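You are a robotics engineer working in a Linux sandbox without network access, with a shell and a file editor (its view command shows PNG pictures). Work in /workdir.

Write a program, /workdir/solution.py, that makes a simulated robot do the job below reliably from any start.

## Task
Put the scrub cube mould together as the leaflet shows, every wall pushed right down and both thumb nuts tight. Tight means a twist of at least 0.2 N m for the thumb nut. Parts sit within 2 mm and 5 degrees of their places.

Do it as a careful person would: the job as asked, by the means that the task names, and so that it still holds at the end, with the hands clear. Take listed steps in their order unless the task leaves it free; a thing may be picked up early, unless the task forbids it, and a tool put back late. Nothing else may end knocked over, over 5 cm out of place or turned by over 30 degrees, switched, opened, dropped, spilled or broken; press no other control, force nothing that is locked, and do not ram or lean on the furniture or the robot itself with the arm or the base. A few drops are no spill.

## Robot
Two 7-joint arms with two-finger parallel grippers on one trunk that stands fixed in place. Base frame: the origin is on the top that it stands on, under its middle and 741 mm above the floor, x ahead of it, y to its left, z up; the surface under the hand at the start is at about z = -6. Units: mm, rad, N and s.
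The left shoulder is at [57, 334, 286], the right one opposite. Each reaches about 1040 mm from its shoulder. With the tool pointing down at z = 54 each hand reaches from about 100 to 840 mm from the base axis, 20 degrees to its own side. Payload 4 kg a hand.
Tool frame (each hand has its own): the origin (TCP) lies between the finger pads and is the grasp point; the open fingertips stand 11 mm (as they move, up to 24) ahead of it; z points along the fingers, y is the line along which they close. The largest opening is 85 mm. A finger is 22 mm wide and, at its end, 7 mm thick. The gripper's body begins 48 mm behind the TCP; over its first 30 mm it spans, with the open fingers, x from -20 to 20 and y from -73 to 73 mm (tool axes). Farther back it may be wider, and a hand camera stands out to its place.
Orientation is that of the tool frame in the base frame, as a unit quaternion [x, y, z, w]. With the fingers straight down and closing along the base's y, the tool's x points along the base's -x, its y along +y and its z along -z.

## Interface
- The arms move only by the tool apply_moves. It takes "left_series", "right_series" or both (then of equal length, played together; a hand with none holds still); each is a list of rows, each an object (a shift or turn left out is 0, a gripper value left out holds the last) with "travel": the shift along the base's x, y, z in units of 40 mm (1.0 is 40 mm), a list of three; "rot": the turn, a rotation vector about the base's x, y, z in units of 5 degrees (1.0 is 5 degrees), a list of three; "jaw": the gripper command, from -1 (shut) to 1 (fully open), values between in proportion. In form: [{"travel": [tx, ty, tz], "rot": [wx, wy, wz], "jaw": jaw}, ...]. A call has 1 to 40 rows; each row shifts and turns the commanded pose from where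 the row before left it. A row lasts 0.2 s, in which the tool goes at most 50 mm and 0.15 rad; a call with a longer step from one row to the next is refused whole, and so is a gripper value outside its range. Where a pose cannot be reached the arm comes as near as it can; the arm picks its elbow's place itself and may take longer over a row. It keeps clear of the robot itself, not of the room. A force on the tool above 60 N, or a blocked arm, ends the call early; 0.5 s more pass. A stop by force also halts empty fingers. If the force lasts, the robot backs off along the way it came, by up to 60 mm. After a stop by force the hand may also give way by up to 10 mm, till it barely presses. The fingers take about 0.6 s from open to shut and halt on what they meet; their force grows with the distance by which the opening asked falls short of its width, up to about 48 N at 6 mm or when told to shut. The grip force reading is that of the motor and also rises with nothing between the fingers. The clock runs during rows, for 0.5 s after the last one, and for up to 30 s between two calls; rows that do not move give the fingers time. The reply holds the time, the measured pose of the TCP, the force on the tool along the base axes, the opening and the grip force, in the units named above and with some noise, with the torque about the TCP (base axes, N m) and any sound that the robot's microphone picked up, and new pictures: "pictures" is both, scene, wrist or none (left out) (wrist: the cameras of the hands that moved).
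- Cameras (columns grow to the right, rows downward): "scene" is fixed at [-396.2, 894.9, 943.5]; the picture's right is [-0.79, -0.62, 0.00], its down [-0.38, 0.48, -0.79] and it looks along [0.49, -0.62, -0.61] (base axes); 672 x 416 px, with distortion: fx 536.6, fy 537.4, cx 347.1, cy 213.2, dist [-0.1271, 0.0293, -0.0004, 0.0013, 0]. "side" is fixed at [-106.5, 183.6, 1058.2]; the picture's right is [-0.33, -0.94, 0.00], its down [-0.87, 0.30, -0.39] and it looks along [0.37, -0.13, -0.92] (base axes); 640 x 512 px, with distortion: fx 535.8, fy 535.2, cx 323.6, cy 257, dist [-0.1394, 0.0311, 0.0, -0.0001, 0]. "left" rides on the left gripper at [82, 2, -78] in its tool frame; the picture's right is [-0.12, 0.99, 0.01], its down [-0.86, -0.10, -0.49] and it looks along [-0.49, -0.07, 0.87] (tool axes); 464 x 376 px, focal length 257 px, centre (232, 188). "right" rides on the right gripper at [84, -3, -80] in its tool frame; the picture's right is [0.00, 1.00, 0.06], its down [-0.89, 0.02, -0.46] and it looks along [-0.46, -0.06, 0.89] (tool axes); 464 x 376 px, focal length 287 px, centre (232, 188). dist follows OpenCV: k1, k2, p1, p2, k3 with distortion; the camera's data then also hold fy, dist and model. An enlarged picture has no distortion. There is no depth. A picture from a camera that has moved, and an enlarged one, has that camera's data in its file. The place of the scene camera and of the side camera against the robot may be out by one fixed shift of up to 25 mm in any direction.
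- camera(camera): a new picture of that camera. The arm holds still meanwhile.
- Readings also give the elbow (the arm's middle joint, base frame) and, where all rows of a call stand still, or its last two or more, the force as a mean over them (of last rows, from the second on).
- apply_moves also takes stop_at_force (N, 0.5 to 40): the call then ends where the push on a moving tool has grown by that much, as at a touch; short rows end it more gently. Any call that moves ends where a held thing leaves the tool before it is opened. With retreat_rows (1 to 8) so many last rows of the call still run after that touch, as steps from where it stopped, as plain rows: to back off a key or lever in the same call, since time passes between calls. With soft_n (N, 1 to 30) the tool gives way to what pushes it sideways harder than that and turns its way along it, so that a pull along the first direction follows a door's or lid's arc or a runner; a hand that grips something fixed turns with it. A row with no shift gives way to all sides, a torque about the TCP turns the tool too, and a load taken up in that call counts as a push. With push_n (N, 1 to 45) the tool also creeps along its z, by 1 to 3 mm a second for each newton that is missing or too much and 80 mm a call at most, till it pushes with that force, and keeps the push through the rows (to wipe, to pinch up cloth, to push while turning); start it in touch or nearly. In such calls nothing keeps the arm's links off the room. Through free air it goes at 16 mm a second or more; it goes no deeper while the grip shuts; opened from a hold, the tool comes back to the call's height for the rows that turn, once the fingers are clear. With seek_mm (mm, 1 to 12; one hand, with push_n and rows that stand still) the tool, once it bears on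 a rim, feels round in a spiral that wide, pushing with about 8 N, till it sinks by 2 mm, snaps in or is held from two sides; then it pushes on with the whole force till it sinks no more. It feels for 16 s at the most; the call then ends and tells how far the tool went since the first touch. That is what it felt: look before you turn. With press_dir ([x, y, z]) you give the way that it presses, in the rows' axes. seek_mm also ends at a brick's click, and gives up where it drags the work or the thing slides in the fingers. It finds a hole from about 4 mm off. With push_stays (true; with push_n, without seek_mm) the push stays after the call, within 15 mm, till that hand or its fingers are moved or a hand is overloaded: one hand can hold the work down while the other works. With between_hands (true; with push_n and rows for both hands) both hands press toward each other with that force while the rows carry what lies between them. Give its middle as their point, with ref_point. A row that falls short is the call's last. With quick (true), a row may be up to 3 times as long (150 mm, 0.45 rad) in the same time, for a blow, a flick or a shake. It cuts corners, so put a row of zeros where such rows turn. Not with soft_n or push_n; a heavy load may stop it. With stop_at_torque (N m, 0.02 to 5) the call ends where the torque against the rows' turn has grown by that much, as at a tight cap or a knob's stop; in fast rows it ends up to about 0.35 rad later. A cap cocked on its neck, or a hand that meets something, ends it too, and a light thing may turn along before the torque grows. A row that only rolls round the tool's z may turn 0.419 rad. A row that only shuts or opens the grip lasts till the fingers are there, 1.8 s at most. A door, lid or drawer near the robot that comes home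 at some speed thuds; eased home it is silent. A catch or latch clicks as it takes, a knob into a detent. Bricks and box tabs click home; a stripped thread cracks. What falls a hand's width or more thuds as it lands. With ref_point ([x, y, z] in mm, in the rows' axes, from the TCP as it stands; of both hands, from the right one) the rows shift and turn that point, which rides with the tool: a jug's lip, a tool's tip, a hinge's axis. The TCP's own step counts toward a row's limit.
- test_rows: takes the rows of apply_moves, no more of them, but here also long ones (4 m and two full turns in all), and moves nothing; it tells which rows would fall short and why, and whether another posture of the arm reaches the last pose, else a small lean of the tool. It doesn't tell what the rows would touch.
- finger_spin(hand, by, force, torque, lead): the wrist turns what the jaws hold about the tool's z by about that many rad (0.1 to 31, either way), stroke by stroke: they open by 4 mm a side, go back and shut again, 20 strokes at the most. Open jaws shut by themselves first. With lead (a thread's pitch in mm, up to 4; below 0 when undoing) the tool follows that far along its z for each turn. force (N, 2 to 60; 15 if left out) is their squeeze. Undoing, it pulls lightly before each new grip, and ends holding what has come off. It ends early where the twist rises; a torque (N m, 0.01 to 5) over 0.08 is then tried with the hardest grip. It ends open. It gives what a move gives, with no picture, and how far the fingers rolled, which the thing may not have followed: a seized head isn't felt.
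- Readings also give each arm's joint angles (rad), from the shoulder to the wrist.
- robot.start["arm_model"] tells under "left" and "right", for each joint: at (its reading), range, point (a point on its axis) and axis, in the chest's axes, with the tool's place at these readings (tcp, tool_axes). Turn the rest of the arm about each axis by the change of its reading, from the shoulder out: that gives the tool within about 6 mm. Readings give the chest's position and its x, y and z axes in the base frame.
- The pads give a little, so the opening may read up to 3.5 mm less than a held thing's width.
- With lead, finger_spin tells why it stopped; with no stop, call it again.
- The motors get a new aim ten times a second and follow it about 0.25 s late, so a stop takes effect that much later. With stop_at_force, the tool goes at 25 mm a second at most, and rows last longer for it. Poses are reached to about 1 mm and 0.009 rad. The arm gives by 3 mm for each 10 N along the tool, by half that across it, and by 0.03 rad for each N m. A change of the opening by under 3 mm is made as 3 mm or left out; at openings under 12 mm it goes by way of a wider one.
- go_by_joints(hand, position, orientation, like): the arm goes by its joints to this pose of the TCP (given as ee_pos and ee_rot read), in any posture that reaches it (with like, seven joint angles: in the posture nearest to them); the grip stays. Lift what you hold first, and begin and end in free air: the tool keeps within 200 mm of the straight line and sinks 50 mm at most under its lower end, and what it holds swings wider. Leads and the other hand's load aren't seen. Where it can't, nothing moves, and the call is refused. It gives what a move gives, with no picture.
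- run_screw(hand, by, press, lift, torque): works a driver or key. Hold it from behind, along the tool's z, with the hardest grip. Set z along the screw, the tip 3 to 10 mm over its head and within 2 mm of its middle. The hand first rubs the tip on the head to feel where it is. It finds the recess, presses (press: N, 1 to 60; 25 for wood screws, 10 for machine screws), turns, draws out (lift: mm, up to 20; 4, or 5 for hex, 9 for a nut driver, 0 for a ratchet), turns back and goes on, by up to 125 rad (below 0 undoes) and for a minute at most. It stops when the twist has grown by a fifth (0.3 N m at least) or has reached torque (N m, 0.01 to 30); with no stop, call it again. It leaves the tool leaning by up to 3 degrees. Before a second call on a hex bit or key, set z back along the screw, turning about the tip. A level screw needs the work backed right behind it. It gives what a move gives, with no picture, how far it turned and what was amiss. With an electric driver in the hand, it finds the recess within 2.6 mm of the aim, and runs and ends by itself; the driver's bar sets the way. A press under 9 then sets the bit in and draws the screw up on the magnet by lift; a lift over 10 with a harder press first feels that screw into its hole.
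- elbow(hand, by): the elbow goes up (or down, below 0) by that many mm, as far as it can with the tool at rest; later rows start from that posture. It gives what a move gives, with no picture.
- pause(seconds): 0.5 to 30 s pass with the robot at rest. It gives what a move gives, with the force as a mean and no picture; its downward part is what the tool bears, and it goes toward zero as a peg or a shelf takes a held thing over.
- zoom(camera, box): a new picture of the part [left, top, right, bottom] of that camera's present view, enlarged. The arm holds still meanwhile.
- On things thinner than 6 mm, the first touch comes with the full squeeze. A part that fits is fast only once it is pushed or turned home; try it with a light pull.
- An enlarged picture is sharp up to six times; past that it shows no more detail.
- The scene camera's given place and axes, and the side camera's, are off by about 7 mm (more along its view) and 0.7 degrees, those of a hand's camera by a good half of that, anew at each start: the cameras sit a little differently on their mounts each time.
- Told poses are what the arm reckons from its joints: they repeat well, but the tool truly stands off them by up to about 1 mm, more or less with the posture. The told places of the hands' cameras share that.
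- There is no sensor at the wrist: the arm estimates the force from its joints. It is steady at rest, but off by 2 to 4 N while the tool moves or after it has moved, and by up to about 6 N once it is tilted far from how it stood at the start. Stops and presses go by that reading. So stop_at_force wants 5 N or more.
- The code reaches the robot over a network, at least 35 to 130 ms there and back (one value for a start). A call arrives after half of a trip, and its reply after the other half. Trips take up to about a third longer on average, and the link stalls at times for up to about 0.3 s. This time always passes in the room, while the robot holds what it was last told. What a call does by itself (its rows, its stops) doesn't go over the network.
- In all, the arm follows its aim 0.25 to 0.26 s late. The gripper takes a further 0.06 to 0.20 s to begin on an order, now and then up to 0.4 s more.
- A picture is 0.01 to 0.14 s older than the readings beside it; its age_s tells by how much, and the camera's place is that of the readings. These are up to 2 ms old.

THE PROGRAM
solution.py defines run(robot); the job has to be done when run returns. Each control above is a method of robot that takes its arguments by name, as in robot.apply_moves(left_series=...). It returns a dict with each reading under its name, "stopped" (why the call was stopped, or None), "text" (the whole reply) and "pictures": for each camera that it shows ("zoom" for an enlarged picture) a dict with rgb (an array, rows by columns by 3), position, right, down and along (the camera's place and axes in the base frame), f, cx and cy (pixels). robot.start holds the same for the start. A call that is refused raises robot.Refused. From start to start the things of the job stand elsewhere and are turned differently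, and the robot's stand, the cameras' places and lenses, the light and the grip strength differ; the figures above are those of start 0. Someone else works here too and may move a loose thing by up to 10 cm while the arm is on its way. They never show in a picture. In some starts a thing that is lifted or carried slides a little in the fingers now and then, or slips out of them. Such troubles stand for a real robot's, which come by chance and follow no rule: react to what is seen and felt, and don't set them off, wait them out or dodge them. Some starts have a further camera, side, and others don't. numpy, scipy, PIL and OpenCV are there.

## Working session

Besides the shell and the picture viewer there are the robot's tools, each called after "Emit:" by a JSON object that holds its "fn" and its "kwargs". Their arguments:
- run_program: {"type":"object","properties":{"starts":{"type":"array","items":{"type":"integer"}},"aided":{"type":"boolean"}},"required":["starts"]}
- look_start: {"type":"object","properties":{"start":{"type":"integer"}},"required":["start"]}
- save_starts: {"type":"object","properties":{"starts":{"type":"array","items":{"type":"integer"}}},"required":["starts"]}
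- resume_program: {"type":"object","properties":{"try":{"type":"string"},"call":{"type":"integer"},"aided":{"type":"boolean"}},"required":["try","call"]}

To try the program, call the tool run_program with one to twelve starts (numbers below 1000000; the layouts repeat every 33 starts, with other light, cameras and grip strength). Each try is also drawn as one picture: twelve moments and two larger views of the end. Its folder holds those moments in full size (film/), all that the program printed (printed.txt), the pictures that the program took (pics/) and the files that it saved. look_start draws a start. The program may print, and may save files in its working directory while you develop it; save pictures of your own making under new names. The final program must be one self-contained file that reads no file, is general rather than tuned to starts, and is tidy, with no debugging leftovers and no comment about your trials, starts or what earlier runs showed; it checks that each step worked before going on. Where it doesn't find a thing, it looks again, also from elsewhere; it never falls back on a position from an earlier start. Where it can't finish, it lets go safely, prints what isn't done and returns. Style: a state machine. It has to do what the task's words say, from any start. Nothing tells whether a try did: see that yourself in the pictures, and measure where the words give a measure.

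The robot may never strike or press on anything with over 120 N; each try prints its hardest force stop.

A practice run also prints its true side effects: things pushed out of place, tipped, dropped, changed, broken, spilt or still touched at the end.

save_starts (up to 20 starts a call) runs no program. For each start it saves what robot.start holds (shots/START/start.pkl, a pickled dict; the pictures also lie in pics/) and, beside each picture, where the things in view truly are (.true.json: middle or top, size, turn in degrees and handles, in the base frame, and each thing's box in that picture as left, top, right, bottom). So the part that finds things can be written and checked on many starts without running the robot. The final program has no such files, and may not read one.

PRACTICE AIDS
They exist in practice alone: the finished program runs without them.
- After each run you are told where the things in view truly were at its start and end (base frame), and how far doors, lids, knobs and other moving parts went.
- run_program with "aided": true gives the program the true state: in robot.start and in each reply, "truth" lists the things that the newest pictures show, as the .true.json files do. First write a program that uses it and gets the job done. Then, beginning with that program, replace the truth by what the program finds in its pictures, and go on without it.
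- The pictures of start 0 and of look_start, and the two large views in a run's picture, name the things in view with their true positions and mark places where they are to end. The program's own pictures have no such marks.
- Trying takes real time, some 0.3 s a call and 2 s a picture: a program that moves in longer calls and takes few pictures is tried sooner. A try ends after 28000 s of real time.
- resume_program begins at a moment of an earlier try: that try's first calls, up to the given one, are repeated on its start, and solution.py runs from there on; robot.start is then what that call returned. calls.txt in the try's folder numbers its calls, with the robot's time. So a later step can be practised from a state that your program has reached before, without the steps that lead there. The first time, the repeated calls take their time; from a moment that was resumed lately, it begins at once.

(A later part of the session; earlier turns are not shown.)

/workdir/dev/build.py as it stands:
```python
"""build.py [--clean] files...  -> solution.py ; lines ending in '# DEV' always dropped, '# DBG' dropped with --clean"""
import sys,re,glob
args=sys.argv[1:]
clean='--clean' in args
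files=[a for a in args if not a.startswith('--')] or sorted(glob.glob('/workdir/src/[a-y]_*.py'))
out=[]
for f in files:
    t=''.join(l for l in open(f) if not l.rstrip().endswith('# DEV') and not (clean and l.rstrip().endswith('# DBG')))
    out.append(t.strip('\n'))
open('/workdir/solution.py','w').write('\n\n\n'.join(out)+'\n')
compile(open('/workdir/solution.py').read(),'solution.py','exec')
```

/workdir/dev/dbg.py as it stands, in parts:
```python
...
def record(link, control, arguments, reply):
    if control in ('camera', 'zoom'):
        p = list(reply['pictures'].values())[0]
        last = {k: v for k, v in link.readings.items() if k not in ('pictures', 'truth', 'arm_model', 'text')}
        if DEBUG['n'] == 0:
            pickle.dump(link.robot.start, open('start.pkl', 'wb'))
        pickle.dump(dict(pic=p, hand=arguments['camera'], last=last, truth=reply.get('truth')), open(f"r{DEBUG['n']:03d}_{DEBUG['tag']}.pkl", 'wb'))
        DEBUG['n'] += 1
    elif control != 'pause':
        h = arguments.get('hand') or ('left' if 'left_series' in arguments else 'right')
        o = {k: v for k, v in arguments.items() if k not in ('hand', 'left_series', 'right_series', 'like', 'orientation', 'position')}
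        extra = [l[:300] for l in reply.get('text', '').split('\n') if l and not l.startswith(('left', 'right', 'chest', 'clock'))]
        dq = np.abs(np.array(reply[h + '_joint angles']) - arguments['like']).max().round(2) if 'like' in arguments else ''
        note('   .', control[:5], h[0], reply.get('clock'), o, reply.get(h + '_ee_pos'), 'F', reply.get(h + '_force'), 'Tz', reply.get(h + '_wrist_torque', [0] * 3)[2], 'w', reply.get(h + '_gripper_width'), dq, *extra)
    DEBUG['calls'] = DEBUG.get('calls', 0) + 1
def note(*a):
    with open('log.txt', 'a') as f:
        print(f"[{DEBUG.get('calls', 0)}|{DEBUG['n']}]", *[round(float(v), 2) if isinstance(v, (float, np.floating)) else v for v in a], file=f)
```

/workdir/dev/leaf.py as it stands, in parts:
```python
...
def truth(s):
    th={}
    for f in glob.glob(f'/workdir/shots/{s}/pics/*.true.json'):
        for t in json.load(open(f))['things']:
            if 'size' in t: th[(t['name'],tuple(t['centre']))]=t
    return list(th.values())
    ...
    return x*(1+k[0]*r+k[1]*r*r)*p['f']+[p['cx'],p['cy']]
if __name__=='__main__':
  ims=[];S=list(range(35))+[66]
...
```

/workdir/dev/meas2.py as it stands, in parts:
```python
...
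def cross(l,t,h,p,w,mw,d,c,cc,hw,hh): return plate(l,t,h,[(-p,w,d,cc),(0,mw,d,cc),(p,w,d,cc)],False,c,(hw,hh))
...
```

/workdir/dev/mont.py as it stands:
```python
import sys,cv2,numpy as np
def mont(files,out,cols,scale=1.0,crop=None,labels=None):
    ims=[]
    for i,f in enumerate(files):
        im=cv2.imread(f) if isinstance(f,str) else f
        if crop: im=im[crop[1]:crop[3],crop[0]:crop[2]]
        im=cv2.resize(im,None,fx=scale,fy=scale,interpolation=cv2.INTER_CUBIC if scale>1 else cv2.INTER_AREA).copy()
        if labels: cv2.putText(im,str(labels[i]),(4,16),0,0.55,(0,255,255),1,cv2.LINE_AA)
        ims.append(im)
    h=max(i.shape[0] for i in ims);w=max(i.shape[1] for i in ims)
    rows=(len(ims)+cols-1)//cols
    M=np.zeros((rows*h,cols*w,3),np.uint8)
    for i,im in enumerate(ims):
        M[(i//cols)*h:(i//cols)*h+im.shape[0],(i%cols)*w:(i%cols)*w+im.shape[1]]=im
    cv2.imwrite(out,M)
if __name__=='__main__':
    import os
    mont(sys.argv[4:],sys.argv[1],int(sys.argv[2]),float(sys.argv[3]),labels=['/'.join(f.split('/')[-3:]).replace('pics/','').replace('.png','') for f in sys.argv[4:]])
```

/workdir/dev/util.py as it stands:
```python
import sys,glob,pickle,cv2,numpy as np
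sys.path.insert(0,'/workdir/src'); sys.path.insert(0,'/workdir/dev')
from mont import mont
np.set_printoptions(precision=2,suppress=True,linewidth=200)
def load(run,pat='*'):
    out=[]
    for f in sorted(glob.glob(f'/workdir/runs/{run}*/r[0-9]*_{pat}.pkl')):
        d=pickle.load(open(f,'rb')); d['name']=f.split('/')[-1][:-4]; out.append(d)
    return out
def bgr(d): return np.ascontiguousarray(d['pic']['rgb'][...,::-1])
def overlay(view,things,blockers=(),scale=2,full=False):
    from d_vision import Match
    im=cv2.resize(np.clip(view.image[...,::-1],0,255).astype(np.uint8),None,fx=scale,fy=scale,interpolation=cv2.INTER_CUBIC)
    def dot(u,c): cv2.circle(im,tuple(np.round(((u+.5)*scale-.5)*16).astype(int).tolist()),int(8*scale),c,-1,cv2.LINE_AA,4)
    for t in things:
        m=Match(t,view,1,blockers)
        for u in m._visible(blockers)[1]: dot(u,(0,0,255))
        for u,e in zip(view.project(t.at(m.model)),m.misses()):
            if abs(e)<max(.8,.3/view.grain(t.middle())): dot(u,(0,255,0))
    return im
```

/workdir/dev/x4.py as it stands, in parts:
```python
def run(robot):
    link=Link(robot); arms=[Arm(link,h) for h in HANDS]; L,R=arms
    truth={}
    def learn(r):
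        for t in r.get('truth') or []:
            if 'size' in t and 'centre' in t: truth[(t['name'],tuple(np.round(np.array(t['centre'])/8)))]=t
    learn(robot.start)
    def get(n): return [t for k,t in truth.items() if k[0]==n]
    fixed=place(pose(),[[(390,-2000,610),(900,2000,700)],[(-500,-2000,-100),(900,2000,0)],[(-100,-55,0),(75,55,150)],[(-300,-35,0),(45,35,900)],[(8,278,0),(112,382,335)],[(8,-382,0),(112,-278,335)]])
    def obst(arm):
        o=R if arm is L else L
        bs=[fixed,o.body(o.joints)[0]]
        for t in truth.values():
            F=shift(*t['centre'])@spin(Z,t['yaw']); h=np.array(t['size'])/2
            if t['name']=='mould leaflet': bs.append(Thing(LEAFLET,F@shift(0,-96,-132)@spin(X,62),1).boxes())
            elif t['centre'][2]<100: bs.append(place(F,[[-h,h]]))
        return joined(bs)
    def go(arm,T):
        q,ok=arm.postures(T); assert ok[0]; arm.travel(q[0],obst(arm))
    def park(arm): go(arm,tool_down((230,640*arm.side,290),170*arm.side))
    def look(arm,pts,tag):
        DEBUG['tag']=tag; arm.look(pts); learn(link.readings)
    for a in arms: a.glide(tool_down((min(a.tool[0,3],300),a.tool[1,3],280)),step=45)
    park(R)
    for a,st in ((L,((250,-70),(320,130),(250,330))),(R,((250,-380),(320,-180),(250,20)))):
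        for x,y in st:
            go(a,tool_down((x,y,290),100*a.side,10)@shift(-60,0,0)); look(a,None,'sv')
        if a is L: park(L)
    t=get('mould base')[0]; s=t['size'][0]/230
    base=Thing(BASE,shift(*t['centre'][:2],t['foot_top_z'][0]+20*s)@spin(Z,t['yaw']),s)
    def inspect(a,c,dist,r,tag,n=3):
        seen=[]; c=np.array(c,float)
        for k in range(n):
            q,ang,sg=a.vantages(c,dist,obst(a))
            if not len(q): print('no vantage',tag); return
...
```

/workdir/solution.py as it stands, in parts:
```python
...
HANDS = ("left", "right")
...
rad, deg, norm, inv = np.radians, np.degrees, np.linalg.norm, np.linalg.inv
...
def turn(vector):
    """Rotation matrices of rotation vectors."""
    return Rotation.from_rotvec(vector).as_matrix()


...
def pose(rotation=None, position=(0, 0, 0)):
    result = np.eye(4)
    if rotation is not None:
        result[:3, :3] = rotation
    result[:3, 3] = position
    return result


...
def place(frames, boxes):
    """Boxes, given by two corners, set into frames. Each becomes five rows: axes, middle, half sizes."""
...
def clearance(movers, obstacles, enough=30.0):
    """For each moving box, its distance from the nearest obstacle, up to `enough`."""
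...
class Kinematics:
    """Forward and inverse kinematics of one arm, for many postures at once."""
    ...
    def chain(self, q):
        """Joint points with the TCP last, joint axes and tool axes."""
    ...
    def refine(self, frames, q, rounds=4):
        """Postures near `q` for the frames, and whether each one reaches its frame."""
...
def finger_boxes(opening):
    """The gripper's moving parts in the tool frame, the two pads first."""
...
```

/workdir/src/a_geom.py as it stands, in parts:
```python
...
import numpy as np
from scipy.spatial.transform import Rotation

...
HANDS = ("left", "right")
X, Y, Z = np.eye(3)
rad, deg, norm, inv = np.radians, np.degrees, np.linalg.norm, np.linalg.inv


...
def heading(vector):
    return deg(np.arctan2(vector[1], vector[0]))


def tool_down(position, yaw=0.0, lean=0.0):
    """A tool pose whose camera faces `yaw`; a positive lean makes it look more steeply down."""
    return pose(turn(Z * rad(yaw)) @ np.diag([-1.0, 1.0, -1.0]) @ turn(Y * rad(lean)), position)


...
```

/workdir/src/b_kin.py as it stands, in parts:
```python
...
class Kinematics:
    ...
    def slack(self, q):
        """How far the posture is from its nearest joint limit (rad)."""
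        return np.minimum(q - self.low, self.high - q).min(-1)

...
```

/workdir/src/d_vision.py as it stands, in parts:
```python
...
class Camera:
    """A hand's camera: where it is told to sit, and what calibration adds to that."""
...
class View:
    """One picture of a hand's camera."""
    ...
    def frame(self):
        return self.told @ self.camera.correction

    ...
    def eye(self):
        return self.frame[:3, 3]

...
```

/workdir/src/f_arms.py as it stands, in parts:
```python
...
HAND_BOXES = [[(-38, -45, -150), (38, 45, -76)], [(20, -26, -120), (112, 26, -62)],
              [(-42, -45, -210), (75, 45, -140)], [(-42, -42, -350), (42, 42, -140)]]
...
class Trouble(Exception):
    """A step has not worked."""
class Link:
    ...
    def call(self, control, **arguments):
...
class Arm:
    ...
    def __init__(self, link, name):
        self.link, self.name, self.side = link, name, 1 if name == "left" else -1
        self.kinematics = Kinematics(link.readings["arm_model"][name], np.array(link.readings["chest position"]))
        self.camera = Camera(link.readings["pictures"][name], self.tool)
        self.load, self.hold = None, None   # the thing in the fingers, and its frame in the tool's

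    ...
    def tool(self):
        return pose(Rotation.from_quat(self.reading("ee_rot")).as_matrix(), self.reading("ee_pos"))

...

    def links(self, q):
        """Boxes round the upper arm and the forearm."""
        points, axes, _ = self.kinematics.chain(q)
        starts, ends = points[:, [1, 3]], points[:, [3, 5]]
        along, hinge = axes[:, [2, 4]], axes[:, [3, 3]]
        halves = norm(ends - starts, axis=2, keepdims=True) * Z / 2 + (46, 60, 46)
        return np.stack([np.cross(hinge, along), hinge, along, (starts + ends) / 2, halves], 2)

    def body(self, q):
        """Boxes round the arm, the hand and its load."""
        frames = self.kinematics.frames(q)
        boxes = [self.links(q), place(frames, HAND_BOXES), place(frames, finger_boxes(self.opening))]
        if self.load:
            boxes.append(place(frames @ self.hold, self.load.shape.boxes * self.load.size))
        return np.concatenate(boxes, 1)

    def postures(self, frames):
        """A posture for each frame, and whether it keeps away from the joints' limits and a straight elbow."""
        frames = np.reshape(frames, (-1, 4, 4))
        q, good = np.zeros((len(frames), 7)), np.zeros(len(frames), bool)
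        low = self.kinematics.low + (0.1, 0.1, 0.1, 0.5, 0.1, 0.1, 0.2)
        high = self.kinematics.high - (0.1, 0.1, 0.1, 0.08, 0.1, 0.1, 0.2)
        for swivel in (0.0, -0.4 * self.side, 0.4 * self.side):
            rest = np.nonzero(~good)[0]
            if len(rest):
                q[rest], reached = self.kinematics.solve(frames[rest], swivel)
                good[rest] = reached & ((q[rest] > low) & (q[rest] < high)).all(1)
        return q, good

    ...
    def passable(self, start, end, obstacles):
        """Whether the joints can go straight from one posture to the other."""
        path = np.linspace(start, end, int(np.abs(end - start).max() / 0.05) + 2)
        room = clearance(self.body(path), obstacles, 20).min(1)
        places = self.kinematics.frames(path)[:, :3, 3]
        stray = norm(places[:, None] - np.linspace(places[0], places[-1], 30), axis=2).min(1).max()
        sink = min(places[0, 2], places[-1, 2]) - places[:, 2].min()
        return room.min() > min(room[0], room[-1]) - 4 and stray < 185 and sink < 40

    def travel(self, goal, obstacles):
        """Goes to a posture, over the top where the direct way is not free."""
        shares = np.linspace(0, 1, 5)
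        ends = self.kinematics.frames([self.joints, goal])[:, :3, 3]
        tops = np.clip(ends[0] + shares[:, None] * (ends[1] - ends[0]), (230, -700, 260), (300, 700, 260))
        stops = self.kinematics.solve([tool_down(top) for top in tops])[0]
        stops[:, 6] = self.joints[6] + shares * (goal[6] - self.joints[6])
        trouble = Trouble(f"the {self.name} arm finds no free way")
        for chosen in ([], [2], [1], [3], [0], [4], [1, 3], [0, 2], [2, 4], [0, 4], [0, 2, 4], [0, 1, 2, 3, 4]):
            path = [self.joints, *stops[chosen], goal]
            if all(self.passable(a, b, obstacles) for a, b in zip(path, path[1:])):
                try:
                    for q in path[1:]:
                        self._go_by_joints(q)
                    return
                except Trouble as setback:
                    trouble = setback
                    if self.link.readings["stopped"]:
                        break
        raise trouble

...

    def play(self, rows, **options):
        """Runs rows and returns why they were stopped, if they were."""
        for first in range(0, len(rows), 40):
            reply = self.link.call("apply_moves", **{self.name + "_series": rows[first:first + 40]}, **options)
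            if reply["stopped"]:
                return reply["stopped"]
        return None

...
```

```bash
cd /workdir
python - <<'E'
p='src/f_arms.py'; t=open(p).read()
a=t.index('    def links(self, q):'); b=t.index('    def postures(')
t=t[:a]+'''    def links(self, q):
        """Boxes round the shoulder, the rest of the upper arm, and the forearm."""
        points, axes, _ = self.kinematics.chain(q)
        points[:, 2] = (points[:, 1] + points[:, 3]) / 2
        starts, ends = points[:, [1, 2, 3]], points[:, [2, 3, 5]]
        along, hinge = axes[:, [2, 2, 4]], axes[:, [3, 3, 3]]
        halves = norm(ends - starts, axis=2, keepdims=True) * Z / 2 + (44, 58, 40)
        return np.stack([np.cross(hinge, along), hinge, along, (starts + ends) / 2, halves], 2)

    def body(self, q, shoulder=False):
        """Boxes round the arm, the hand and its load."""
        frames = self.kinematics.frames(q)
        boxes = [self.links(q)[:, 0 if shoulder else 1:], place(frames, HAND_BOXES), place(frames, finger_boxes(self.opening))]
        if self.load:
            boxes.append(place(frames @ self.hold, self.load.shape.boxes * self.load.size))
        return np.concatenate(boxes, 1)

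'''+t[b:]
t=t.replace("room = clearance(self.body(path), obstacles, 20).min(1)","room = clearance(self.body(path), obstacles, 20)")
t=t.replace("return room.min() > min(room[0], room[-1]) - 4 and stray < 185 and sink < 40","return (room > np.minimum(room[0], np.maximum(room[-1], 6)) - 4).all() and stray < 185 and sink < 40")
t=t.replace("(230, -700, 260), (300, 700, 260)","(230, -700, 230), (300, 700, 230)")
open(p,'w').write(t)
p='dev/x4.py'; t=open(p).read()
t=t.replace("(390,-2000,610)","(380,-2000,605)").replace("o.body(o.joints)[0]","o.body(o.joints,True)[0]").replace("(230,640*arm.side,290)","(280,600*arm.side,230)")
t=t.replace("(320,130)","(305,130)").replace("(320,-180)","(305,-180)").replace("(x,y,290)","(x,y,280)").replace("a.tool[1,3],280","a.tool[1,3],250")
open(p,'w').write(t)
E
python dev/build.py src/[a-d]_*.py dev/dbg.py src/f_arms.py dev/x4.py
cat > dev/fake.py <<'E'
"""Kinematic stand-in for the robot, to catch planning errors without a run."""
import sys,pickle,json,glob,runpy,os,numpy as np
sys.path.insert(0,'/workdir/src')
from d_vision import *
def truth(s):
    th={}
    for f in glob.glob(f'/workdir/shots/{s}/pics/*.true.json'):
        for t in json.load(open(f))['things']:
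            if 'size' in t and 'centre' in t: th[(t['name'],tuple(t['centre']))]=t
    return list(th.values())
class Fake:
    class Refused(Exception): pass
    def __init__(s,n):
        s.start=pickle.load(open(f'/workdir/shots/{n}/start.pkl','rb')); s.start['truth']=truth(n)
        s.r={k:v for k,v in s.start.items() if k not in('pictures',)}; s.r['stopped']=None; s.r['text']=''; s.n=0
        s.k={h:Kinematics(s.start['arm_model'][h],np.array(s.start['chest position'])) for h in HANDS}
    def set(s,h,T,q):
        s.r[h+'_ee_pos']=T[:3,3].round(1).tolist(); s.r[h+'_ee_rot']=Rotation.from_matrix(T[:3,:3]).as_quat().tolist(); s.r[h+'_joint angles']=list(q); return dict(s.r)
    def go_by_joints(s,hand,position,orientation,like):
        s.n+=1; s.r['clock']+=max(3,2.4*np.abs(np.array(like)-s.r[hand+'_joint angles']).max())
        return s.set(hand,pose(Rotation.from_quat(orientation).as_matrix(),position),like)
    def apply_moves(s,**k):
        for h in HANDS:
            for row in k.get(h+'_series',[]):
                T=pose(turn(rad(5*np.array(row.get('rot',[0,0,0]),float)))@Rotation.from_quat(s.r[h+'_ee_rot']).as_matrix(),np.array(s.r[h+'_ee_pos'])+40*np.array(row.get('travel',[0,0,0])))
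                s.set(h,T,s.k[h].refine(T,s.r[h+'_joint angles'])[0][0])
                if 'jaw' in row: s.r[h+'_gripper_width']=(row['jaw']+1)*42.5
        return dict(s.r)
    def pause(s,seconds): return dict(s.r)
    def camera(s,camera): return {'pictures':{camera:s.start['pictures'][camera]}}
    def zoom(s,camera,box): return {'pictures':{'zoom':s.start['pictures'][camera]}}
if __name__=='__main__':
    os.makedirs('/tmp/fake',exist_ok=True); os.chdir('/tmp/fake')
    import traceback,time
    for n in map(int,sys.argv[1:]):
        f=Fake(n); t=time.time()
        try: runpy.run_path('/workdir/solution.py')['run'](f); print(n,'ok',f.n,round(f.r['clock']),round(time.time()-t,1))
        except Exception as e: print(n,'FAIL',f.n,repr(e),traceback.extract_tb(e.__traceback__)[1].line[:70])
E
python dev/fake.py $(seq 0 32)
```

```text
0 ok 34 115 0.6
1 ok 35 124 0.6
2 ok 42 143 0.7
3 ok 38 129 0.7
4 ok 36 123 0.6
5 ok 35 127 0.7
6 ok 39 128 0.7
7 ok 35 111 0.6
8 FAIL 27 IndexError('list index out of range') inspect(a,get('wall board')[0]['centre'],260,140,'wb')
9 ok 36 122 0.6
10 FAIL 14 IndexError('list index out of range') inspect(a,get('divider board')[0]['centre'],260,150,'db')
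11 ok 35 118 0.6
12 ok 34 113 0.6
13 ok 39 130 0.7
14 ok 34 111 0.6
15 FAIL 1 Trouble('the left arm finds no free way') go(a,tool_down((x,y,280),100*a.side,10)@shift(-60,0,0)); look(a,None,'
16 ok 34 117 0.6
17 ok 38 129 0.6
18 ok 39 135 0.7
19 ok 35 121 0.6
20 ok 35 115 0.7
21 FAIL 14 IndexError('list index out of range') inspect(a,get('divider board')[0]['centre'],260,150,'db')
22 ok 34 120 0.7
23 ok 34 117 0.7
24 ok 36 122 0.7
25 ok 35 119 0.6
26 ok 36 124 0.6
27 ok 37 123 0.7
28 FAIL 0 Trouble('the right arm finds no free way') park(R)
29 ok 35 112 0.7
30 FAIL 27 IndexError('list index out of range') inspect(a,get('wall board')[0]['centre'],260,140,'wb')
31 ok 37 126 0.7
32 ok 35 110 0.7
```

```bash
cd /workdir && python - <<'E'
p='src/f_arms.py'; t=open(p).read()
a=t.index('        shares = np.linspace(0, 1, 5)'); b=t.index('        trouble = Trouble(f"the {self.name} arm finds no free way")')
t=t[:a]+'''        stops = np.linspace(self.joints, goal, 5)
        frames = self.kinematics.frames(stops)
        tops = np.clip(np.linspace(frames[0, :3, 3], frames[-1, :3, 3], 5), (220, -700, 230), (290, 700, 230))
        upright = [tool_down(top, heading(frame[:3, 1]) - 90) for top, frame in zip(tops, frames)]
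        stops, reached = self.kinematics.refine(upright, stops, rounds=15)
'''+t[b:]
t=t.replace("if all(self.passable(a, b","if reached[chosen].all() and all(self.passable(a, b")
open(p,'w').write(t)
E
python dev/build.py src/[a-d]_*.py dev/dbg.py src/f_arms.py dev/x4.py; python dev/fake.py $(seq 0 34) | grep -v ok; python - <<'E'
import pickle
for s in range(35):
    d=pickle.load(open(f'/workdir/shots/{s}/start.pkl','rb'))
    for h in ('left','right'):
        q=d[h+'_joint angles']
        if abs(q[2])>1.3 or q[1]<0 or q[5]<0: print(s,h,q,d[h+'_ee_pos'],d[h+'_elbow'])
E
```

```text
8 FAIL 27 IndexError('list index out of range') inspect(a,get('wall board')[0]['centre'],260,140,'wb')
10 FAIL 14 IndexError('list index out of range') inspect(a,get('divider board')[0]['centre'],260,150,'db')
21 FAIL 14 IndexError('list index out of range') inspect(a,get('divider board')[0]['centre'],260,150,'db')
30 FAIL 27 IndexError('list index out of range') inspect(a,get('wall board')[0]['centre'],260,140,'wb')
31 FAIL 32 Trouble('the left arm finds no free way') for k,t in enumerate(get('thumb nut')): inspect(a,t['centre'],190,40,f
5 right [-1.407, -0.351, -0.826, 2.014, -0.262, 1.377, -2.477] [275.5, -368.8, 307.8] [28.0, -184.1, 678.9]
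7 right [0.401, -0.003, -0.063, 1.948, 0.0, 1.197, 2.679] [319.2, -199.1, 282.2] [60.1, -336.1, 707.1]
9 right [1.953, -0.585, 1.408, 1.716, 0.576, 1.538, 2.545] [411.7, -355.2, 324.3] [154.1, -536.1, 640.0]
15 left [1.121, 0.707, 0.686, 1.04, 2.716, -1.522, -0.543] [452.1, -82.7, 275.7] [186.0, 84.0, 602.9]
18 right [1.71, -0.644, 1.044, 2.053, 0.548, 1.47, 2.313] [309.0, -340.4, 286.8] [103.0, -575.0, 626.2]
19 left [2.222, -0.855, 1.398, 1.798, 0.838, 1.55, 2.206] [441.7, 316.8, 255.4] [259.1, 573.0, 566.9]
24 right [0.778, 0.518, 1.414, 1.744, -0.525, 1.344, -2.398] [448.9, -389.7, 264.9] [220.1, -186.8, 647.9]
26 right [-1.375, -0.387, -0.668, 1.915, -0.236, 1.536, -2.389] [255.4, -382.0, 352.4] [21.8, -172.0, 674.0]
28 right [-0.951, 0.787, -1.534, 1.532, 0.787, 1.571, 2.574] [484.2, -403.1, 282.5] [220.8, -576.1, 587.0]
30 left [2.215, -0.559, 1.33, 1.682, 0.541, 1.6, 2.234] [388.1, 246.9, 349.6] [199.0, 497.9, 645.9]
32 right [0.431, -0.002, -0.054, 1.845, 0.0, 1.3, 2.656] [325.5, -188.2, 312.6] [61.0, -335.2, 707.0]
34 left [-0.756, 0.487, -1.484, 1.78, 0.497, 1.346, 2.306] [392.9, 237.4, 284.1] [191.0, 469.0, 661.1]
```

```bash
cd /workdir && python - <<'E'
p='src/f_arms.py'; t=open(p).read()
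a=t.index('    def travel(self'); b=t.index('    def play(')
t=t[:a]+'''    def waypoints(self, goal, obstacles):
        """Free postures between here and the goal: some high and upright, the rest scattered."""
        line = np.linspace(self.joints, goal, 5)
        frames = self.kinematics.frames(line)
        tops = np.clip(np.linspace(frames[0, :3, 3], frames[-1, :3, 3], 5), (220, -700, 230), (290, 700, 230))
        upright = [tool_down(top, heading(frame[:3, 1]) - 90) for top, frame in zip(tops, frames)]
        scattered = np.linspace(self.joints, goal, 120) + CHANCE.normal(0, 0.4, (120, 7)) * CHANCE.random((120, 1))
        q = np.concatenate([self.kinematics.refine(upright, line, rounds=15)[0], scattered])
        free = (clearance(self.body(q), obstacles, 20).min(1) >= 20) & (self.kinematics.frames(q)[:, 2, 3] > 160)
        return q[free & (self.kinematics.slack(q) > 0.05)][:45]

    def travel(self, goal, obstacles):
        """Goes by the joints to a posture, along the shortest free chain of waypoints."""
        nodes, here = np.array([goal, self.joints]), 1
        direct = self.passable(self.joints, goal, obstacles)
        if direct and self._go_by_joints(goal):
            return
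        nodes = np.concatenate([nodes, self.waypoints(goal, obstacles)])
        costs = 1 + np.abs(nodes[:, None] - nodes).max(2) + 0.5 * (np.arange(len(nodes)) > 6)
        costs[0, 1] = np.inf
        while here:
            following = dijkstra(costs, indices=0, return_predecessors=True)[1]
            if following[here] < 0:
                raise Trouble(f"the {self.name} arm finds no free way")
            legs = [(here, following[here])]
            while legs[-1][1]:
                legs.append((legs[-1][1], following[legs[-1][1]]))
            barred = next((leg for leg in legs if not self.passable(*nodes[list(leg)], obstacles)), None)
            if barred is None and self._go_by_joints(nodes[following[here]]):
                here = following[here]
            else:
                costs[(barred or legs[0])[::-1]] = np.inf

    def _go_by_joints(self, q):
        """False where the robot refuses the way."""
        frame = self.kinematics.frames(q)[0]
        try:
            reply = self.link.call("go_by_joints", hand=self.name, position=frame[:3, 3].tolist(), like=q.tolist(),
                                   orientation=Rotation.from_matrix(frame[:3, :3]).as_quat().tolist())
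        except Trouble:
            note("REFUSED", self.name, q)  # DBG
            return False
        if reply["stopped"]:
            raise Trouble(f"the {self.name} arm was stopped: {reply['stopped']}")
        return True

'''+t[b:]
t=t.replace('''        nodes, here = np.array([goal, self.joints]), 1
        direct = self.passable(self.joints, goal, obstacles)
        if direct and self._go_by_joints(goal):
            return
        nodes = np.concatenate([nodes, self.waypoints(goal, obstacles)])
''','''        if self.passable(self.joints, goal, obstacles) and self._go_by_joints(goal):
            return
        nodes, here = np.concatenate([[goal, self.joints], self.waypoints(goal, obstacles)]), 1
''')
open(p,'w').write(t)
p='src/a_geom.py'; t=open(p).read()
t=t.replace("from scipy.spatial","from scipy.sparse.csgraph import dijkstra\nfrom scipy.spatial").replace("X, Y, Z = np.eye(3)\n","X, Y, Z = np.eye(3)\nCHANCE = np.random.default_rng(0)\n")
open(p,'w').write(t)
E
python dev/build.py src/[a-d]_*.py dev/dbg.py src/f_arms.py dev/x4.py; rm /tmp/fake/log.txt; python dev/fake.py 15; head -8 /tmp/fake/log.txt; python dev/fake.py $(seq 0 34) | tr '\n' ';' | cut -c1-1500
```

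```text
15 FAIL 28 IndexError('list index out of range') inspect(a,get('wall board')[0]['centre'],260,140,'wb')
[0|0]    . apply l 0.0 {} [300.1, -82.7, 250.1] F [0.0, 0.0, 0.0] Tz 0.0 w 85.1 
[1|0]    . apply r 0.0 {} [300.1, -513.1, 249.9] F [0.0, 0.0, 0.0] Tz 0.0 w 85.1 
[2|0]    . go_by r 8.41 {} [280.0, -600.0, 230.0] F [0.0, 0.0, 0.0] Tz 0.0 w 85.1 0.0
[3|0]    . go_by l 13.78 {} [383.6, -169.8, 379.0] F [0.0, 0.0, 0.0] Tz 0.0 w 85.1 0.0
[4|0]    . go_by l 16.78 {} [239.7, -11.8, 269.6] F [0.0, 0.0, 0.0] Tz 0.0 w 85.1 0.0
[7|1]    . go_by l 19.78 {} [267.2, 88.2, 230.0] F [0.0, 0.0, 0.0] Tz 0.0 w 85.1 0.0
[8|1]    . go_by l 22.78 {} [294.7, 188.2, 269.6] F [0.0, 0.0, 0.0] Tz 0.0 w 85.1 0.0
[11|2]    . go_by l 25.78 {} [239.7, 388.2, 269.6] F [0.0, 0.0, 0.0] Tz 0.0 w 85.1 0.0
0 ok 34 115 0.7;1 ok 35 125 0.7;2 ok 41 139 0.8;3 ok 35 120 0.7;4 ok 36 124 0.7;5 ok 35 127 0.7;6 ok 39 128 0.8;7 ok 35 111 0.7;8 FAIL 27 IndexError('list index out of range') inspect(a,get('wall board')[0]['centre'],260,140,'wb');9 ok 36 120 0.7;10 FAIL 14 IndexError('list index out of range') inspect(a,get('divider board')[0]['centre'],260,150,'db');11 ok 35 118 0.7;12 ok 34 113 0.7;13 ok 38 127 0.9;14 ok 34 111 0.7;15 FAIL 28 IndexError('list index out of range') inspect(a,get('wall board')[0]['centre'],260,140,'wb');16 ok 34 117 0.8;17 ok 37 126 0.8;18 ok 39 132 0.9;19 ok 34 118 0.8;20 ok 35 115 0.7;21 FAIL 14 IndexError('list index out of range') inspect(a,get('divider board')[0]['centre'],260,150,'db');22 ok 34 121 0.7;23 ok 34 118 0.7;24 ok 36 122 0.7;25 ok 35 119 0.8;26 ok 36 123 0.8;27 ok 37 123 0.8;28 ok 38 125 0.9;29 ok 35 112 0.7;30 FAIL 27 IndexError('list index out of range') inspect(a,get('wall board')[0]['centre'],260,140,'wb');31 ok 37 124 0.8;32 ok 35 110 0.8;33 ok 34 113 0.7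;34 ok 34 110 0.8;
```

Emit:
{"fn": "run_program", "kwargs": {"starts": [2,5,9,11,15,14,13,28], "aided": true}}

```text
start 2: the program ran to its end; ended at 174 s after 107 calls; force stops 0; side effects: none; picture: runs/009_start2/film.png
truly, at the start (base frame, mm): mould base middle [225.0, 126.0, 30.0], turned 24.0 degrees; side wall middle [289.0, 495.0, 25.0], turned 104.0 degrees; long divider middle [248.0, 485.0, 25.0], turned 104.0 degrees; side wall middle [329.0, 505.0, 25.0], turned 104.0 degrees; cross divider middle [214.0, -94.0, 29.0], turned -174.0 degrees; cross divider middle [220.0, -116.0, 29.0], turned -173.0 degrees; cross divider middle [222.0, -177.0, 29.0], turned -174.0 degrees; end wall middle [165.0, -258.0, 8.0], turned 168.0 degrees; end wall middle [259.0, -322.0, 4.0], turned -6.0 degrees; thumb nut middle [132.0, 450.0, 3.0], turned -8.0 degrees; thumb nut middle [167.0, 344.0, 3.0], turned 43.0 degrees; mould leaflet middle [542.0, 26.0, 128.0], turned -92.0 degrees; washcloth middle [262.0, 678.0, 14.0], its own corners [[160.0, 683.0, -2.0], [252.0, 621.0, -2.0], [426.0, 716.0, -2.0], [214.0, 777.0, 1.0]], 38% lying open; wall board middle [262.0, 488.0, 4.0], turned -76.0 degrees; divider board middle [224.0, -196.0, 14.0], turned -84.0 degrees
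truly, at the end (base frame, mm): mould base middle [225.0, 126.0, 30.0], turned 24.0 degrees; side wall middle [289.0, 495.0, 25.0], turned 104.0 degrees; long divider middle [248.0, 485.0, 25.0], turned 104.0 degrees; side wall middle [329.0, 505.0, 25.0], turned 104.0 degrees; cross divider middle [214.0, -94.0, 29.0], turned -174.0 degrees; cross divider middle [220.0, -116.0, 29.0], turned -173.0 degrees; cross divider middle [222.0, -177.0, 29.0], turned -174.0 degrees; end wall middle [165.0, -258.0, 8.0], turned 168.0 degrees; end wall middle [259.0, -322.0, 4.0], turned -6.0 degrees; thumb nut middle [132.0, 450.0, 3.0], turned -8.0 degrees; thumb nut middle [167.0, 344.0, 3.0], turned 43.0 degrees; wall board middle [262.0, 488.0, 4.0], turned -76.0 degrees; washcloth middle [262.0, 678.0, 14.0], its own corners [[160.0, 683.0, -2.0], [252.0, 621.0, -2.0], [426.0, 716.0, -2.0], [214.0, 777.0, 1.0]], 38% lying open; mould leaflet middle [542.0, 26.0, 128.0], turned -92.0 degrees

start 5: the program ran to its end; ended at 168 s after 95 calls; force stops 0; side effects: none; picture: runs/009_start5/film.png
truly, at the start (base frame, mm): mould base middle [221.0, -121.0, 33.0], turned -74.0 degrees; side wall middle [276.0, 244.0, 29.0], turned 102.0 degrees; long divider middle [207.0, 231.0, 29.0], turned 100.0 degrees; side wall middle [318.0, 253.0, 29.0], turned 102.0 degrees; cross divider middle [211.0, -297.0, 33.0], turned -168.0 degrees; cross divider middle [220.0, -340.0, 33.0], turned -168.0 degrees; cross divider middle [229.0, -383.0, 33.0], turned -168.0 degrees; end wall middle [242.0, -441.0, 25.0], turned -168.0 degrees; end wall middle [308.0, -545.0, 6.0], turned 131.0 degrees; thumb nut middle [136.0, 214.0, 10.0], turned -80.0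 degrees; thumb nut middle [240.0, 149.0, 13.0], turned -41.0 degrees; mould leaflet middle [508.0, -230.0, 130.0], turned -74.0 degrees; divider board middle [233.0, -402.0, 17.0], turned -78.0 degrees; wall board middle [247.0, 238.0, 6.0], turned -78.0 degrees; lilac sampler box left side middle [462.0, -12.0, 664.0], turned to 0.0 degrees (shut 90.0, open 0.0)
truly, at the end (base frame, mm): mould base middle [221.0, -121.0, 33.0], turned -74.0 degrees; side wall middle [276.0, 244.0, 29.0], turned 102.0 degrees; long divider middle [207.0, 231.0, 29.0], turned 100.0 degrees; side wall middle [318.0, 253.0, 29.0], turned 102.0 degrees; cross divider middle [211.0, -297.0, 33.0], turned -168.0 degrees; cross divider middle [220.0, -340.0, 33.0], turned -168.0 degrees; cross divider middle [229.0, -383.0, 33.0], turned -168.0 degrees; end wall middle [242.0, -441.0, 25.0], turned -168.0 degrees; end wall middle [308.0, -545.0, 6.0], turned 131.0 degrees; thumb nut middle [136.0, 214.0, 10.0], turned -80.0 degrees; thumb nut middle [240.0, 149.0, 13.0], turned -41.0 degrees; wall board middle [247.0, 238.0, 6.0], turned -78.0 degrees; washcloth middle [278.0, 471.0, 16.0], its own corners [[176.0, 475.0, 1.0], [268.0, 415.0, 1.0], [441.0, 512.0, 1.0], [228.0, 570.0, 3.0]], 38% lying open; divider board middle [233.0, -402.0, 17.0], turned -78.0 degrees
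truly, parts that move: lilac sampler box left side turns from 90 (shut) to 0 (open) degrees: 0 at the start, 0 to 0 on the way, 0 at the end

start 9: the program ran to its end; ended at 161 s after 96 calls; force stops 0; side effects: none; picture: runs/009_start9/film.png
truly, at the start (base frame, mm): mould base middle [218.0, -14.0, 28.0], turned -80.0 degrees; side wall middle [299.0, 327.0, 23.0], turned 94.0 degrees; long divider middle [240.0, 344.0, 23.0], turned 95.0 degrees; side wall middle [343.0, 331.0, 23.0], turned 94.0 degrees; cross divider middle [284.0, -198.0, 27.0], turned -176.0 degrees; cross divider middle [283.0, -273.0, 27.0], turned -175.0 degrees; cross divider middle [286.0, -304.0, 27.0], turned -174.0 degrees; end wall middle [293.0, -365.0, 19.0], turned -174.0 degrees; end wall middle [373.0, -444.0, 1.0], turned -155.0 degrees; thumb nut middle [163.0, 350.0, 2.0], turned -99.0 degrees; thumb nut middle [185.0, 205.0, -1.0], turned -144.0 degrees; mould leaflet middle [611.0, -57.0, 124.0], turned -93.0 degrees; divider board middle [288.0, -323.0, 11.0], turned -84.0 degrees; wall board middle [269.0, 325.0, 0.0], turned -86.0 degrees
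truly, at the end (base frame, mm): mould base middle [218.0, -14.0, 28.0], turned -80.0 degrees; side wall middle [299.0, 327.0, 23.0], turned 94.0 degrees; long divider middle [240.0, 344.0, 23.0], turned 95.0 degrees; side wall middle [343.0, 331.0, 23.0], turned 94.0 degrees; cross divider middle [284.0, -198.0, 27.0], turned -176.0 degrees; cross divider middle [283.0, -273.0, 27.0], turned -175.0 degrees; cross divider middle [286.0, -304.0, 27.0], turned -174.0 degrees; end wall middle [293.0, -365.0, 19.0], turned -174.0 degrees; end wall middle [373.0, -444.0, 1.0], turned -155.0 degrees; thumb nut middle [163.0, 350.0, 2.0], turned -99.0 degrees; thumb nut middle [185.0, 205.0, -1.0], turned -144.0 degrees; wall board middle [269.0, 325.0, 0.0], turned -86.0 degrees; washcloth middle [282.0, 558.0, 10.0], its own corners [[179.0, 556.0, -6.0], [276.0, 501.0, -6.0], [442.0, 609.0, -6.0], [226.0, 653.0, -3.0]], 38% lying open; divider board middle [288.0, -323.0, 11.0], turned -84.0 degrees; mould leaflet middle [611.0, -57.0, 124.0], turned -93.0 degrees

start 11: the program ran to its end; ended at 156 s after 94 calls; force stops 0; side effects: none; picture: runs/009_start11/film.png
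truly, at the start (base frame, mm): mould base middle [174.0, 34.0, 29.0], turned 59.0 degrees; side wall middle [328.0, 367.0, 24.0], turned 77.0 degrees; long divider middle [300.0, 362.0, 24.0], turned 81.0 degrees; side wall middle [372.0, 357.0, 24.0], turned 77.0 degrees; cross divider middle [216.0, -140.0, 28.0], turned 174.0 degrees; cross divider middle [211.0, -185.0, 28.0], turned 174.0 degrees; cross divider middle [207.0, -230.0, 28.0], turned 174.0 degrees; end wall middle [201.0, -292.0, 20.0], turned 174.0 degrees; end wall middle [175.0, -368.0, 20.0], turned -55.0 degrees; thumb nut middle [220.0, 426.0, 8.0], turned 89.0 degrees; thumb nut middle [233.0, 325.0, 8.0], turned -53.0 degrees; mould leaflet middle [518.0, -88.0, 124.0], turned -79.0 degrees; divider board middle [205.0, -250.0, 12.0], turned -96.0 degrees; wall board middle [298.0, 374.0, 1.0], turned -103.0 degrees
truly, at the end (base frame, mm): mould base middle [174.0, 34.0, 29.0], turned 59.0 degrees; side wall middle [328.0, 367.0, 24.0], turned 77.0 degrees; long divider middle [300.0, 362.0, 24.0], turned 81.0 degrees; side wall middle [372.0, 357.0, 24.0], turned 77.0 degrees; cross divider middle [216.0, -140.0, 28.0], turned 174.0 degrees; cross divider middle [211.0, -185.0, 28.0], turned 174.0 degrees; cross divider middle [207.0, -230.0, 28.0], turned 174.0 degrees; end wall middle [201.0, -292.0, 20.0], turned 174.0 degrees; end wall middle [175.0, -368.0, 20.0], turned -55.0 degrees; thumb nut middle [220.0, 426.0, 8.0], turned 89.0 degrees; thumb nut middle [233.0, 325.0, 8.0], turned -53.0 degrees; wall board middle [298.0, 374.0, 1.0], turned -103.0 degrees; washcloth middle [344.0, 616.0, 10.0], its own corners [[243.0, 632.0, -5.0], [328.0, 561.0, -5.0], [511.0,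 637.0, -5.0], [306.0, 720.0, -3.0]], 38% lying open; divider board middle [205.0, -250.0, 12.0], turned -96.0 degrees

start 15: the program ran to its end; ended at 175 s after 95 calls; force stops 0; side effects: none; picture: runs/009_start15/film.png
truly, at the start (base frame, mm): mould base middle [212.0, -64.0, 33.0], turned 133.0 degrees; side wall middle [286.0, 270.0, 28.0], turned 96.0 degrees; long divider middle [239.0, 265.0, 28.0], turned 96.0 degrees; side wall middle [333.0, 275.0, 28.0], turned 96.0 degrees; cross divider middle [230.0, -293.0, 32.0], turned -171.0 degrees; cross divider middle [237.0, -340.0, 32.0], turned -171.0 degrees; cross divider middle [242.0, -367.0, 32.0], turned -178.0 degrees; end wall middle [255.0, -450.0, 24.0], turned -171.0 degrees; end wall middle [266.0, -519.0, 24.0], turned -171.0 degrees; thumb nut middle [171.0, 289.0, 11.0], turned -8.0 degrees; thumb nut middle [168.0, 209.0, 11.0], turned -134.0 degrees; mould leaflet middle [502.0, -153.0, 127.0], turned -78.0 degrees; divider board middle [248.0, -407.0, 15.0], turned -81.0 degrees
truly, at the end (base frame, mm): mould base middle [212.0, -64.0, 33.0], turned 133.0 degrees; side wall middle [286.0, 270.0, 28.0], turned 96.0 degrees; long divider middle [239.0, 265.0, 28.0], turned 96.0 degrees; side wall middle [333.0, 275.0, 28.0], turned 96.0 degrees; cross divider middle [230.0, -293.0, 32.0], turned -171.0 degrees; cross divider middle [237.0, -340.0, 32.0], turned -171.0 degrees; cross divider middle [242.0, -367.0, 32.0], turned -178.0 degrees; end wall middle [255.0, -450.0, 24.0], turned -171.0 degrees; end wall middle [266.0, -519.0, 24.0], turned -171.0 degrees; thumb nut middle [171.0, 289.0, 11.0], turned -8.0 degrees; thumb nut middle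 [168.0, 209.0, 11.0], turned -134.0 degrees; wall board middle [255.0, 267.0, 4.0], turned -84.0 degrees; divider board middle [248.0, -407.0, 15.0], turned -81.0 degrees; washcloth middle [269.0, 482.0, 13.0], its own corners [[166.0, 483.0, -3.0], [261.0, 425.0, -3.0], [430.0, 528.0, -3.0], [216.0, 579.0, 0.0]], 38% lying open

start 14: the program ran to its end; ended at 151 s after 94 calls; force stops 0; side effects: none; picture: runs/009_start14/film.png
truly, at the start (base frame, mm): mould base middle [236.0, 41.0, 33.0], turned 116.0 degrees; side wall middle [292.0, 367.0, 28.0], turned 86.0 degrees; long divider middle [246.0, 386.0, 28.0], turned 85.0 degrees; side wall middle [354.0, 357.0, 28.0], turned 86.0 degrees; cross divider middle [281.0, -146.0, 32.0], turned -175.0 degrees; cross divider middle [294.0, -177.0, 32.0], turned -174.0 degrees; cross divider middle [290.0, -236.0, 32.0], turned -175.0 degrees; end wall middle [296.0, -298.0, 24.0], turned -175.0 degrees; end wall middle [321.0, -427.0, 17.0], turned 24.0 degrees; thumb nut middle [200.0, 420.0, 12.0], turned 79.0 degrees; thumb nut middle [231.0, 288.0, 12.0], turned 85.0 degrees; mould leaflet middle [524.0, 8.0, 129.0], turned -102.0 degrees; divider board middle [292.0, -256.0, 16.0], turned -85.0 degrees; lilac sampler box left side middle [481.0, 152.0, 663.0], turned to 0.0 degrees (shut 90.0, open 0.0); lilac sampler box left front ear middle [489.0, 67.0, 663.0], turned to -0.0 degrees (shut 90.0, open 0.0); wall board middle [279.0, 363.0, 5.0], turned -94.0 degrees
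truly, at the end (base frame, mm): mould base middle [236.0, 41.0, 33.0], turned 116.0 degrees; side wall middle [292.0, 367.0, 28.0], turned 86.0 degrees; long divider middle [246.0, 386.0, 28.0], turned 85.0 degrees; side wall middle [354.0, 357.0, 28.0], turned 86.0 degrees; cross divider middle [281.0, -146.0, 32.0], turned -175.0 degrees; cross divider middle [294.0, -177.0, 32.0], turned -174.0 degrees; cross divider middle [290.0, -236.0, 32.0], turned -175.0 degrees; end wall middle [296.0, -298.0, 24.0], turned -175.0 degrees; end wall middle [321.0, -427.0, 17.0], turned 24.0 degrees; thumb nut middle [200.0, 420.0, 12.0], turned 79.0 degrees; thumb nut middle [231.0, 288.0, 12.0], turned 85.0 degrees; wall board middle [279.0, 363.0, 5.0], turned -94.0 degrees; mould leaflet middle [524.0, 8.0, 129.0], turned -102.0 degrees; washcloth middle [262.0, 620.0, 15.0], its own corners [[160.0, 617.0, -1.0], [257.0, 563.0, -1.0], [422.0, 673.0, -1.0], [205.0, 715.0, 2.0]], 38% lying open; divider board middle [292.0, -256.0, 16.0], turned -85.0 degrees
truly, parts that move: lilac sampler box left side turns from 90 (shut) to 0 (open) degrees: 0 at the start, 0 to 0 on the way, 0 at the end; lilac sampler box left front ear turns from 90 (shut) to 0 (open) degrees: -0 at the start, -0 to -0 on the way, -0 at the end

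start 13: the program ran to its end; ended at 170 s after 104 calls; force stops 0; side effects: none; picture: runs/009_start13/film.png
truly, at the start (base frame, mm): mould base middle [198.0, 21.0, 29.0], turned -177.0 degrees; side wall middle [304.0, 436.0, 24.0], turned 88.0 degrees; long divider middle [275.0, 439.0, 24.0], turned 88.0 degrees; side wall middle [348.0, 435.0, 24.0], turned -92.0 degrees; cross divider middle [248.0, -113.0, 28.0], turned -179.0 degrees; cross divider middle [250.0, -175.0, 28.0], turned 172.0 degrees; cross divider middle [250.0, -201.0, 28.0], turned -179.0 degrees; end wall middle [193.0, -292.0, 6.0], turned 158.0 degrees; end wall middle [282.0, -389.0, -2.0], turned 179.0 degrees; thumb nut middle [206.0, 441.0, 9.0], turned -86.0 degrees; thumb nut middle [226.0, 355.0, 9.0], turned -154.0 degrees; mould leaflet middle [544.0, -54.0, 126.0], turned -85.0 degrees; wall board middle [274.0, 437.0, 2.0], turned -92.0 degrees; divider board middle [251.0, -221.0, 13.0], turned -89.0 degrees
truly, at the end (base frame, mm): mould base middle [198.0, 21.0, 29.0], turned -177.0 degrees; side wall middle [304.0, 436.0, 24.0], turned 88.0 degrees; long divider middle [275.0, 439.0, 24.0], turned 88.0 degrees; side wall middle [348.0, 435.0, 24.0], turned -92.0 degrees; cross divider middle [248.0, -113.0, 28.0], turned -179.0 degrees; cross divider middle [250.0, -175.0, 28.0], turned 172.0 degrees; cross divider middle [250.0, -201.0, 28.0], turned -179.0 degrees; end wall middle [193.0, -292.0, 6.0], turned 158.0 degrees; end wall middle [282.0, -389.0, -2.0], turned 179.0 degrees; thumb nut middle [206.0, 441.0, 9.0], turned -86.0 degrees; thumb nut middle [226.0, 355.0, 9.0], turned -154.0 degrees; wall board middle [274.0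, 437.0, 2.0], turned -92.0 degrees; washcloth middle [284.0, 655.0, 11.0], its own corners [[182.0, 659.0, -4.0], [275.0, 599.0, -4.0], [447.0, 696.0, -4.0], [235.0, 754.0, -2.0]], 38% lying open; divider board middle [251.0, -221.0, 13.0], turned -89.0 degrees

start 28: the program ran to its end; ended at 158 s after 104 calls; force stops 0; side effects: none; picture: runs/009_start28/film.png
truly, at the start (base frame, mm): mould base middle [247.0, -77.0, 38.0], turned 152.0 degrees; side wall middle [353.0, 270.0, 33.0], turned 86.0 degrees; long divider middle [310.0, 284.0, 33.0], turned 83.0 degrees; side wall middle [386.0, 289.0, 33.0], turned 86.0 degrees; cross divider middle [259.0, -240.0, 37.0], turned 176.0 degrees; cross divider middle [252.0, -276.0, 37.0], turned 175.0 degrees; cross divider middle [248.0, -324.0, 37.0], turned 175.0 degrees; end wall middle [337.0, -333.0, 9.0], turned -92.0 degrees; end wall middle [299.0, -484.0, 9.0], turned 86.0 degrees; thumb nut middle [233.0, 328.0, 16.0], turned -70.0 degrees; thumb nut middle [220.0, 228.0, 16.0], turned 81.0 degrees; mould leaflet middle [551.0, -202.0, 132.0], turned -83.0 degrees; divider board middle [247.0, -346.0, 20.0], turned -95.0 degrees; wall board middle [307.0, 294.0, 9.0], turned -94.0 degrees
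truly, at the end (base frame, mm): mould base middle [247.0, -77.0, 38.0], turned 152.0 degrees; side wall middle [353.0, 270.0, 33.0], turned 86.0 degrees; long divider middle [310.0, 284.0, 33.0], turned 83.0 degrees; side wall middle [386.0, 289.0, 33.0], turned 86.0 degrees; cross divider middle [259.0, -240.0, 37.0], turned 176.0 degrees; cross divider middle [252.0, -276.0, 37.0], turned 175.0 degrees; cross divider middle [248.0, -324.0, 37.0], turned 175.0 degrees; end wall middle [337.0, -333.0, 9.0], turned -92.0 degrees; end wall middle [299.0, -484.0, 9.0], turned 86.0 degrees; thumb nut middle [233.0, 328.0, 16.0], turned -70.0 degrees; thumb nut middle [220.0, 228.0, 16.0], turned 81.0 degrees; wall board middle [307.0, 294.0, 9.0], turned -94.0 degrees; divider board middle [247.0, -346.0, 20.0], turned -95.0 degrees; washcloth middle [368.0, 525.0, 17.0], its own corners [[267.0, 539.0, 2.0], [353.0, 470.0, 2.0], [535.0, 549.0, 2.0], [329.0, 628.0, 4.0]], 38% lying open
```

```bash
cd /workdir; grep -l -E "REFUSED|leant|stopped" runs/009*/log.txt; grep -h go_by runs/009*/log.txt | awk '{print $NF}' | sort -n | tail -5
```

```text
0.31
0.35
0.35
0.36
0.37
```

```bash
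cd /workdir
cat >> dev/util.py <<'E'
def tool_of(d):
    from a_geom import pose,Rotation
    return pose(Rotation.from_quat(d['last'][d['hand']+'_ee_rot']).as_matrix(),d['last'][d['hand']+'_ee_pos'])
class Data:
    """All pictures of one try as Views."""
    def __init__(s,run):
        from d_vision import Camera,View,HANDS,pose,Rotation
        s.dir=f'/workdir/runs/{run}'; s.start=pickle.load(open(s.dir+'/start.pkl','rb'))
        s.cam={h:Camera(s.start['pictures'][h],pose(Rotation.from_quat(s.start[h+'_ee_rot']).as_matrix(),s.start[h+'_ee_pos'])) for h in HANDS}
        s.all=[]; s.truth={}
        for f in sorted(glob.glob(s.dir+'/r[0-9]*.pkl')):
            d=pickle.load(open(f,'rb')); v=View(d['pic'],s.cam[d['hand']],d['last'][d['hand']+'_gripper_width'])
            v.tag=f.split('_')[-1][:-4]; v.hand=d['hand']; v.d=d; v.tool=tool_of(d); s.all.append(v)
            for t in d['truth'] or []:
                if 'size' in t and 'centre' in t and not any(k[0]==t['name'] and np.abs(np.array(k[1])-t['centre']).max()<3 for k in s.truth): s.truth[(t['name'],tuple(t['centre']))]=t
    def views(s,tag,hand=None): return [v for v in s.all if v.tag==tag and hand in (None,v.hand)]
    def get(s,name): return [t for k,t in s.truth.items() if name in k[0]]
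E
python - <<'E'
import sys; sys.path.insert(0,'dev')
from util import *
ims=[];lab=[]
for s,tags in ((5,'n0 n1'),(9,'n0 n1'),(11,'e1'),(14,'e1'),(2,'e0 e1')):
    D=Data(f'009_start{s}')
    for t in tags.split():
        for v in D.views(t)[:2]: ims.append(bgr(v.d)); lab.append(f'{s} {t}')
mont(ims,'/tmp/m.png',4,.8,labels=lab)
E
```

```text
(no output)
```

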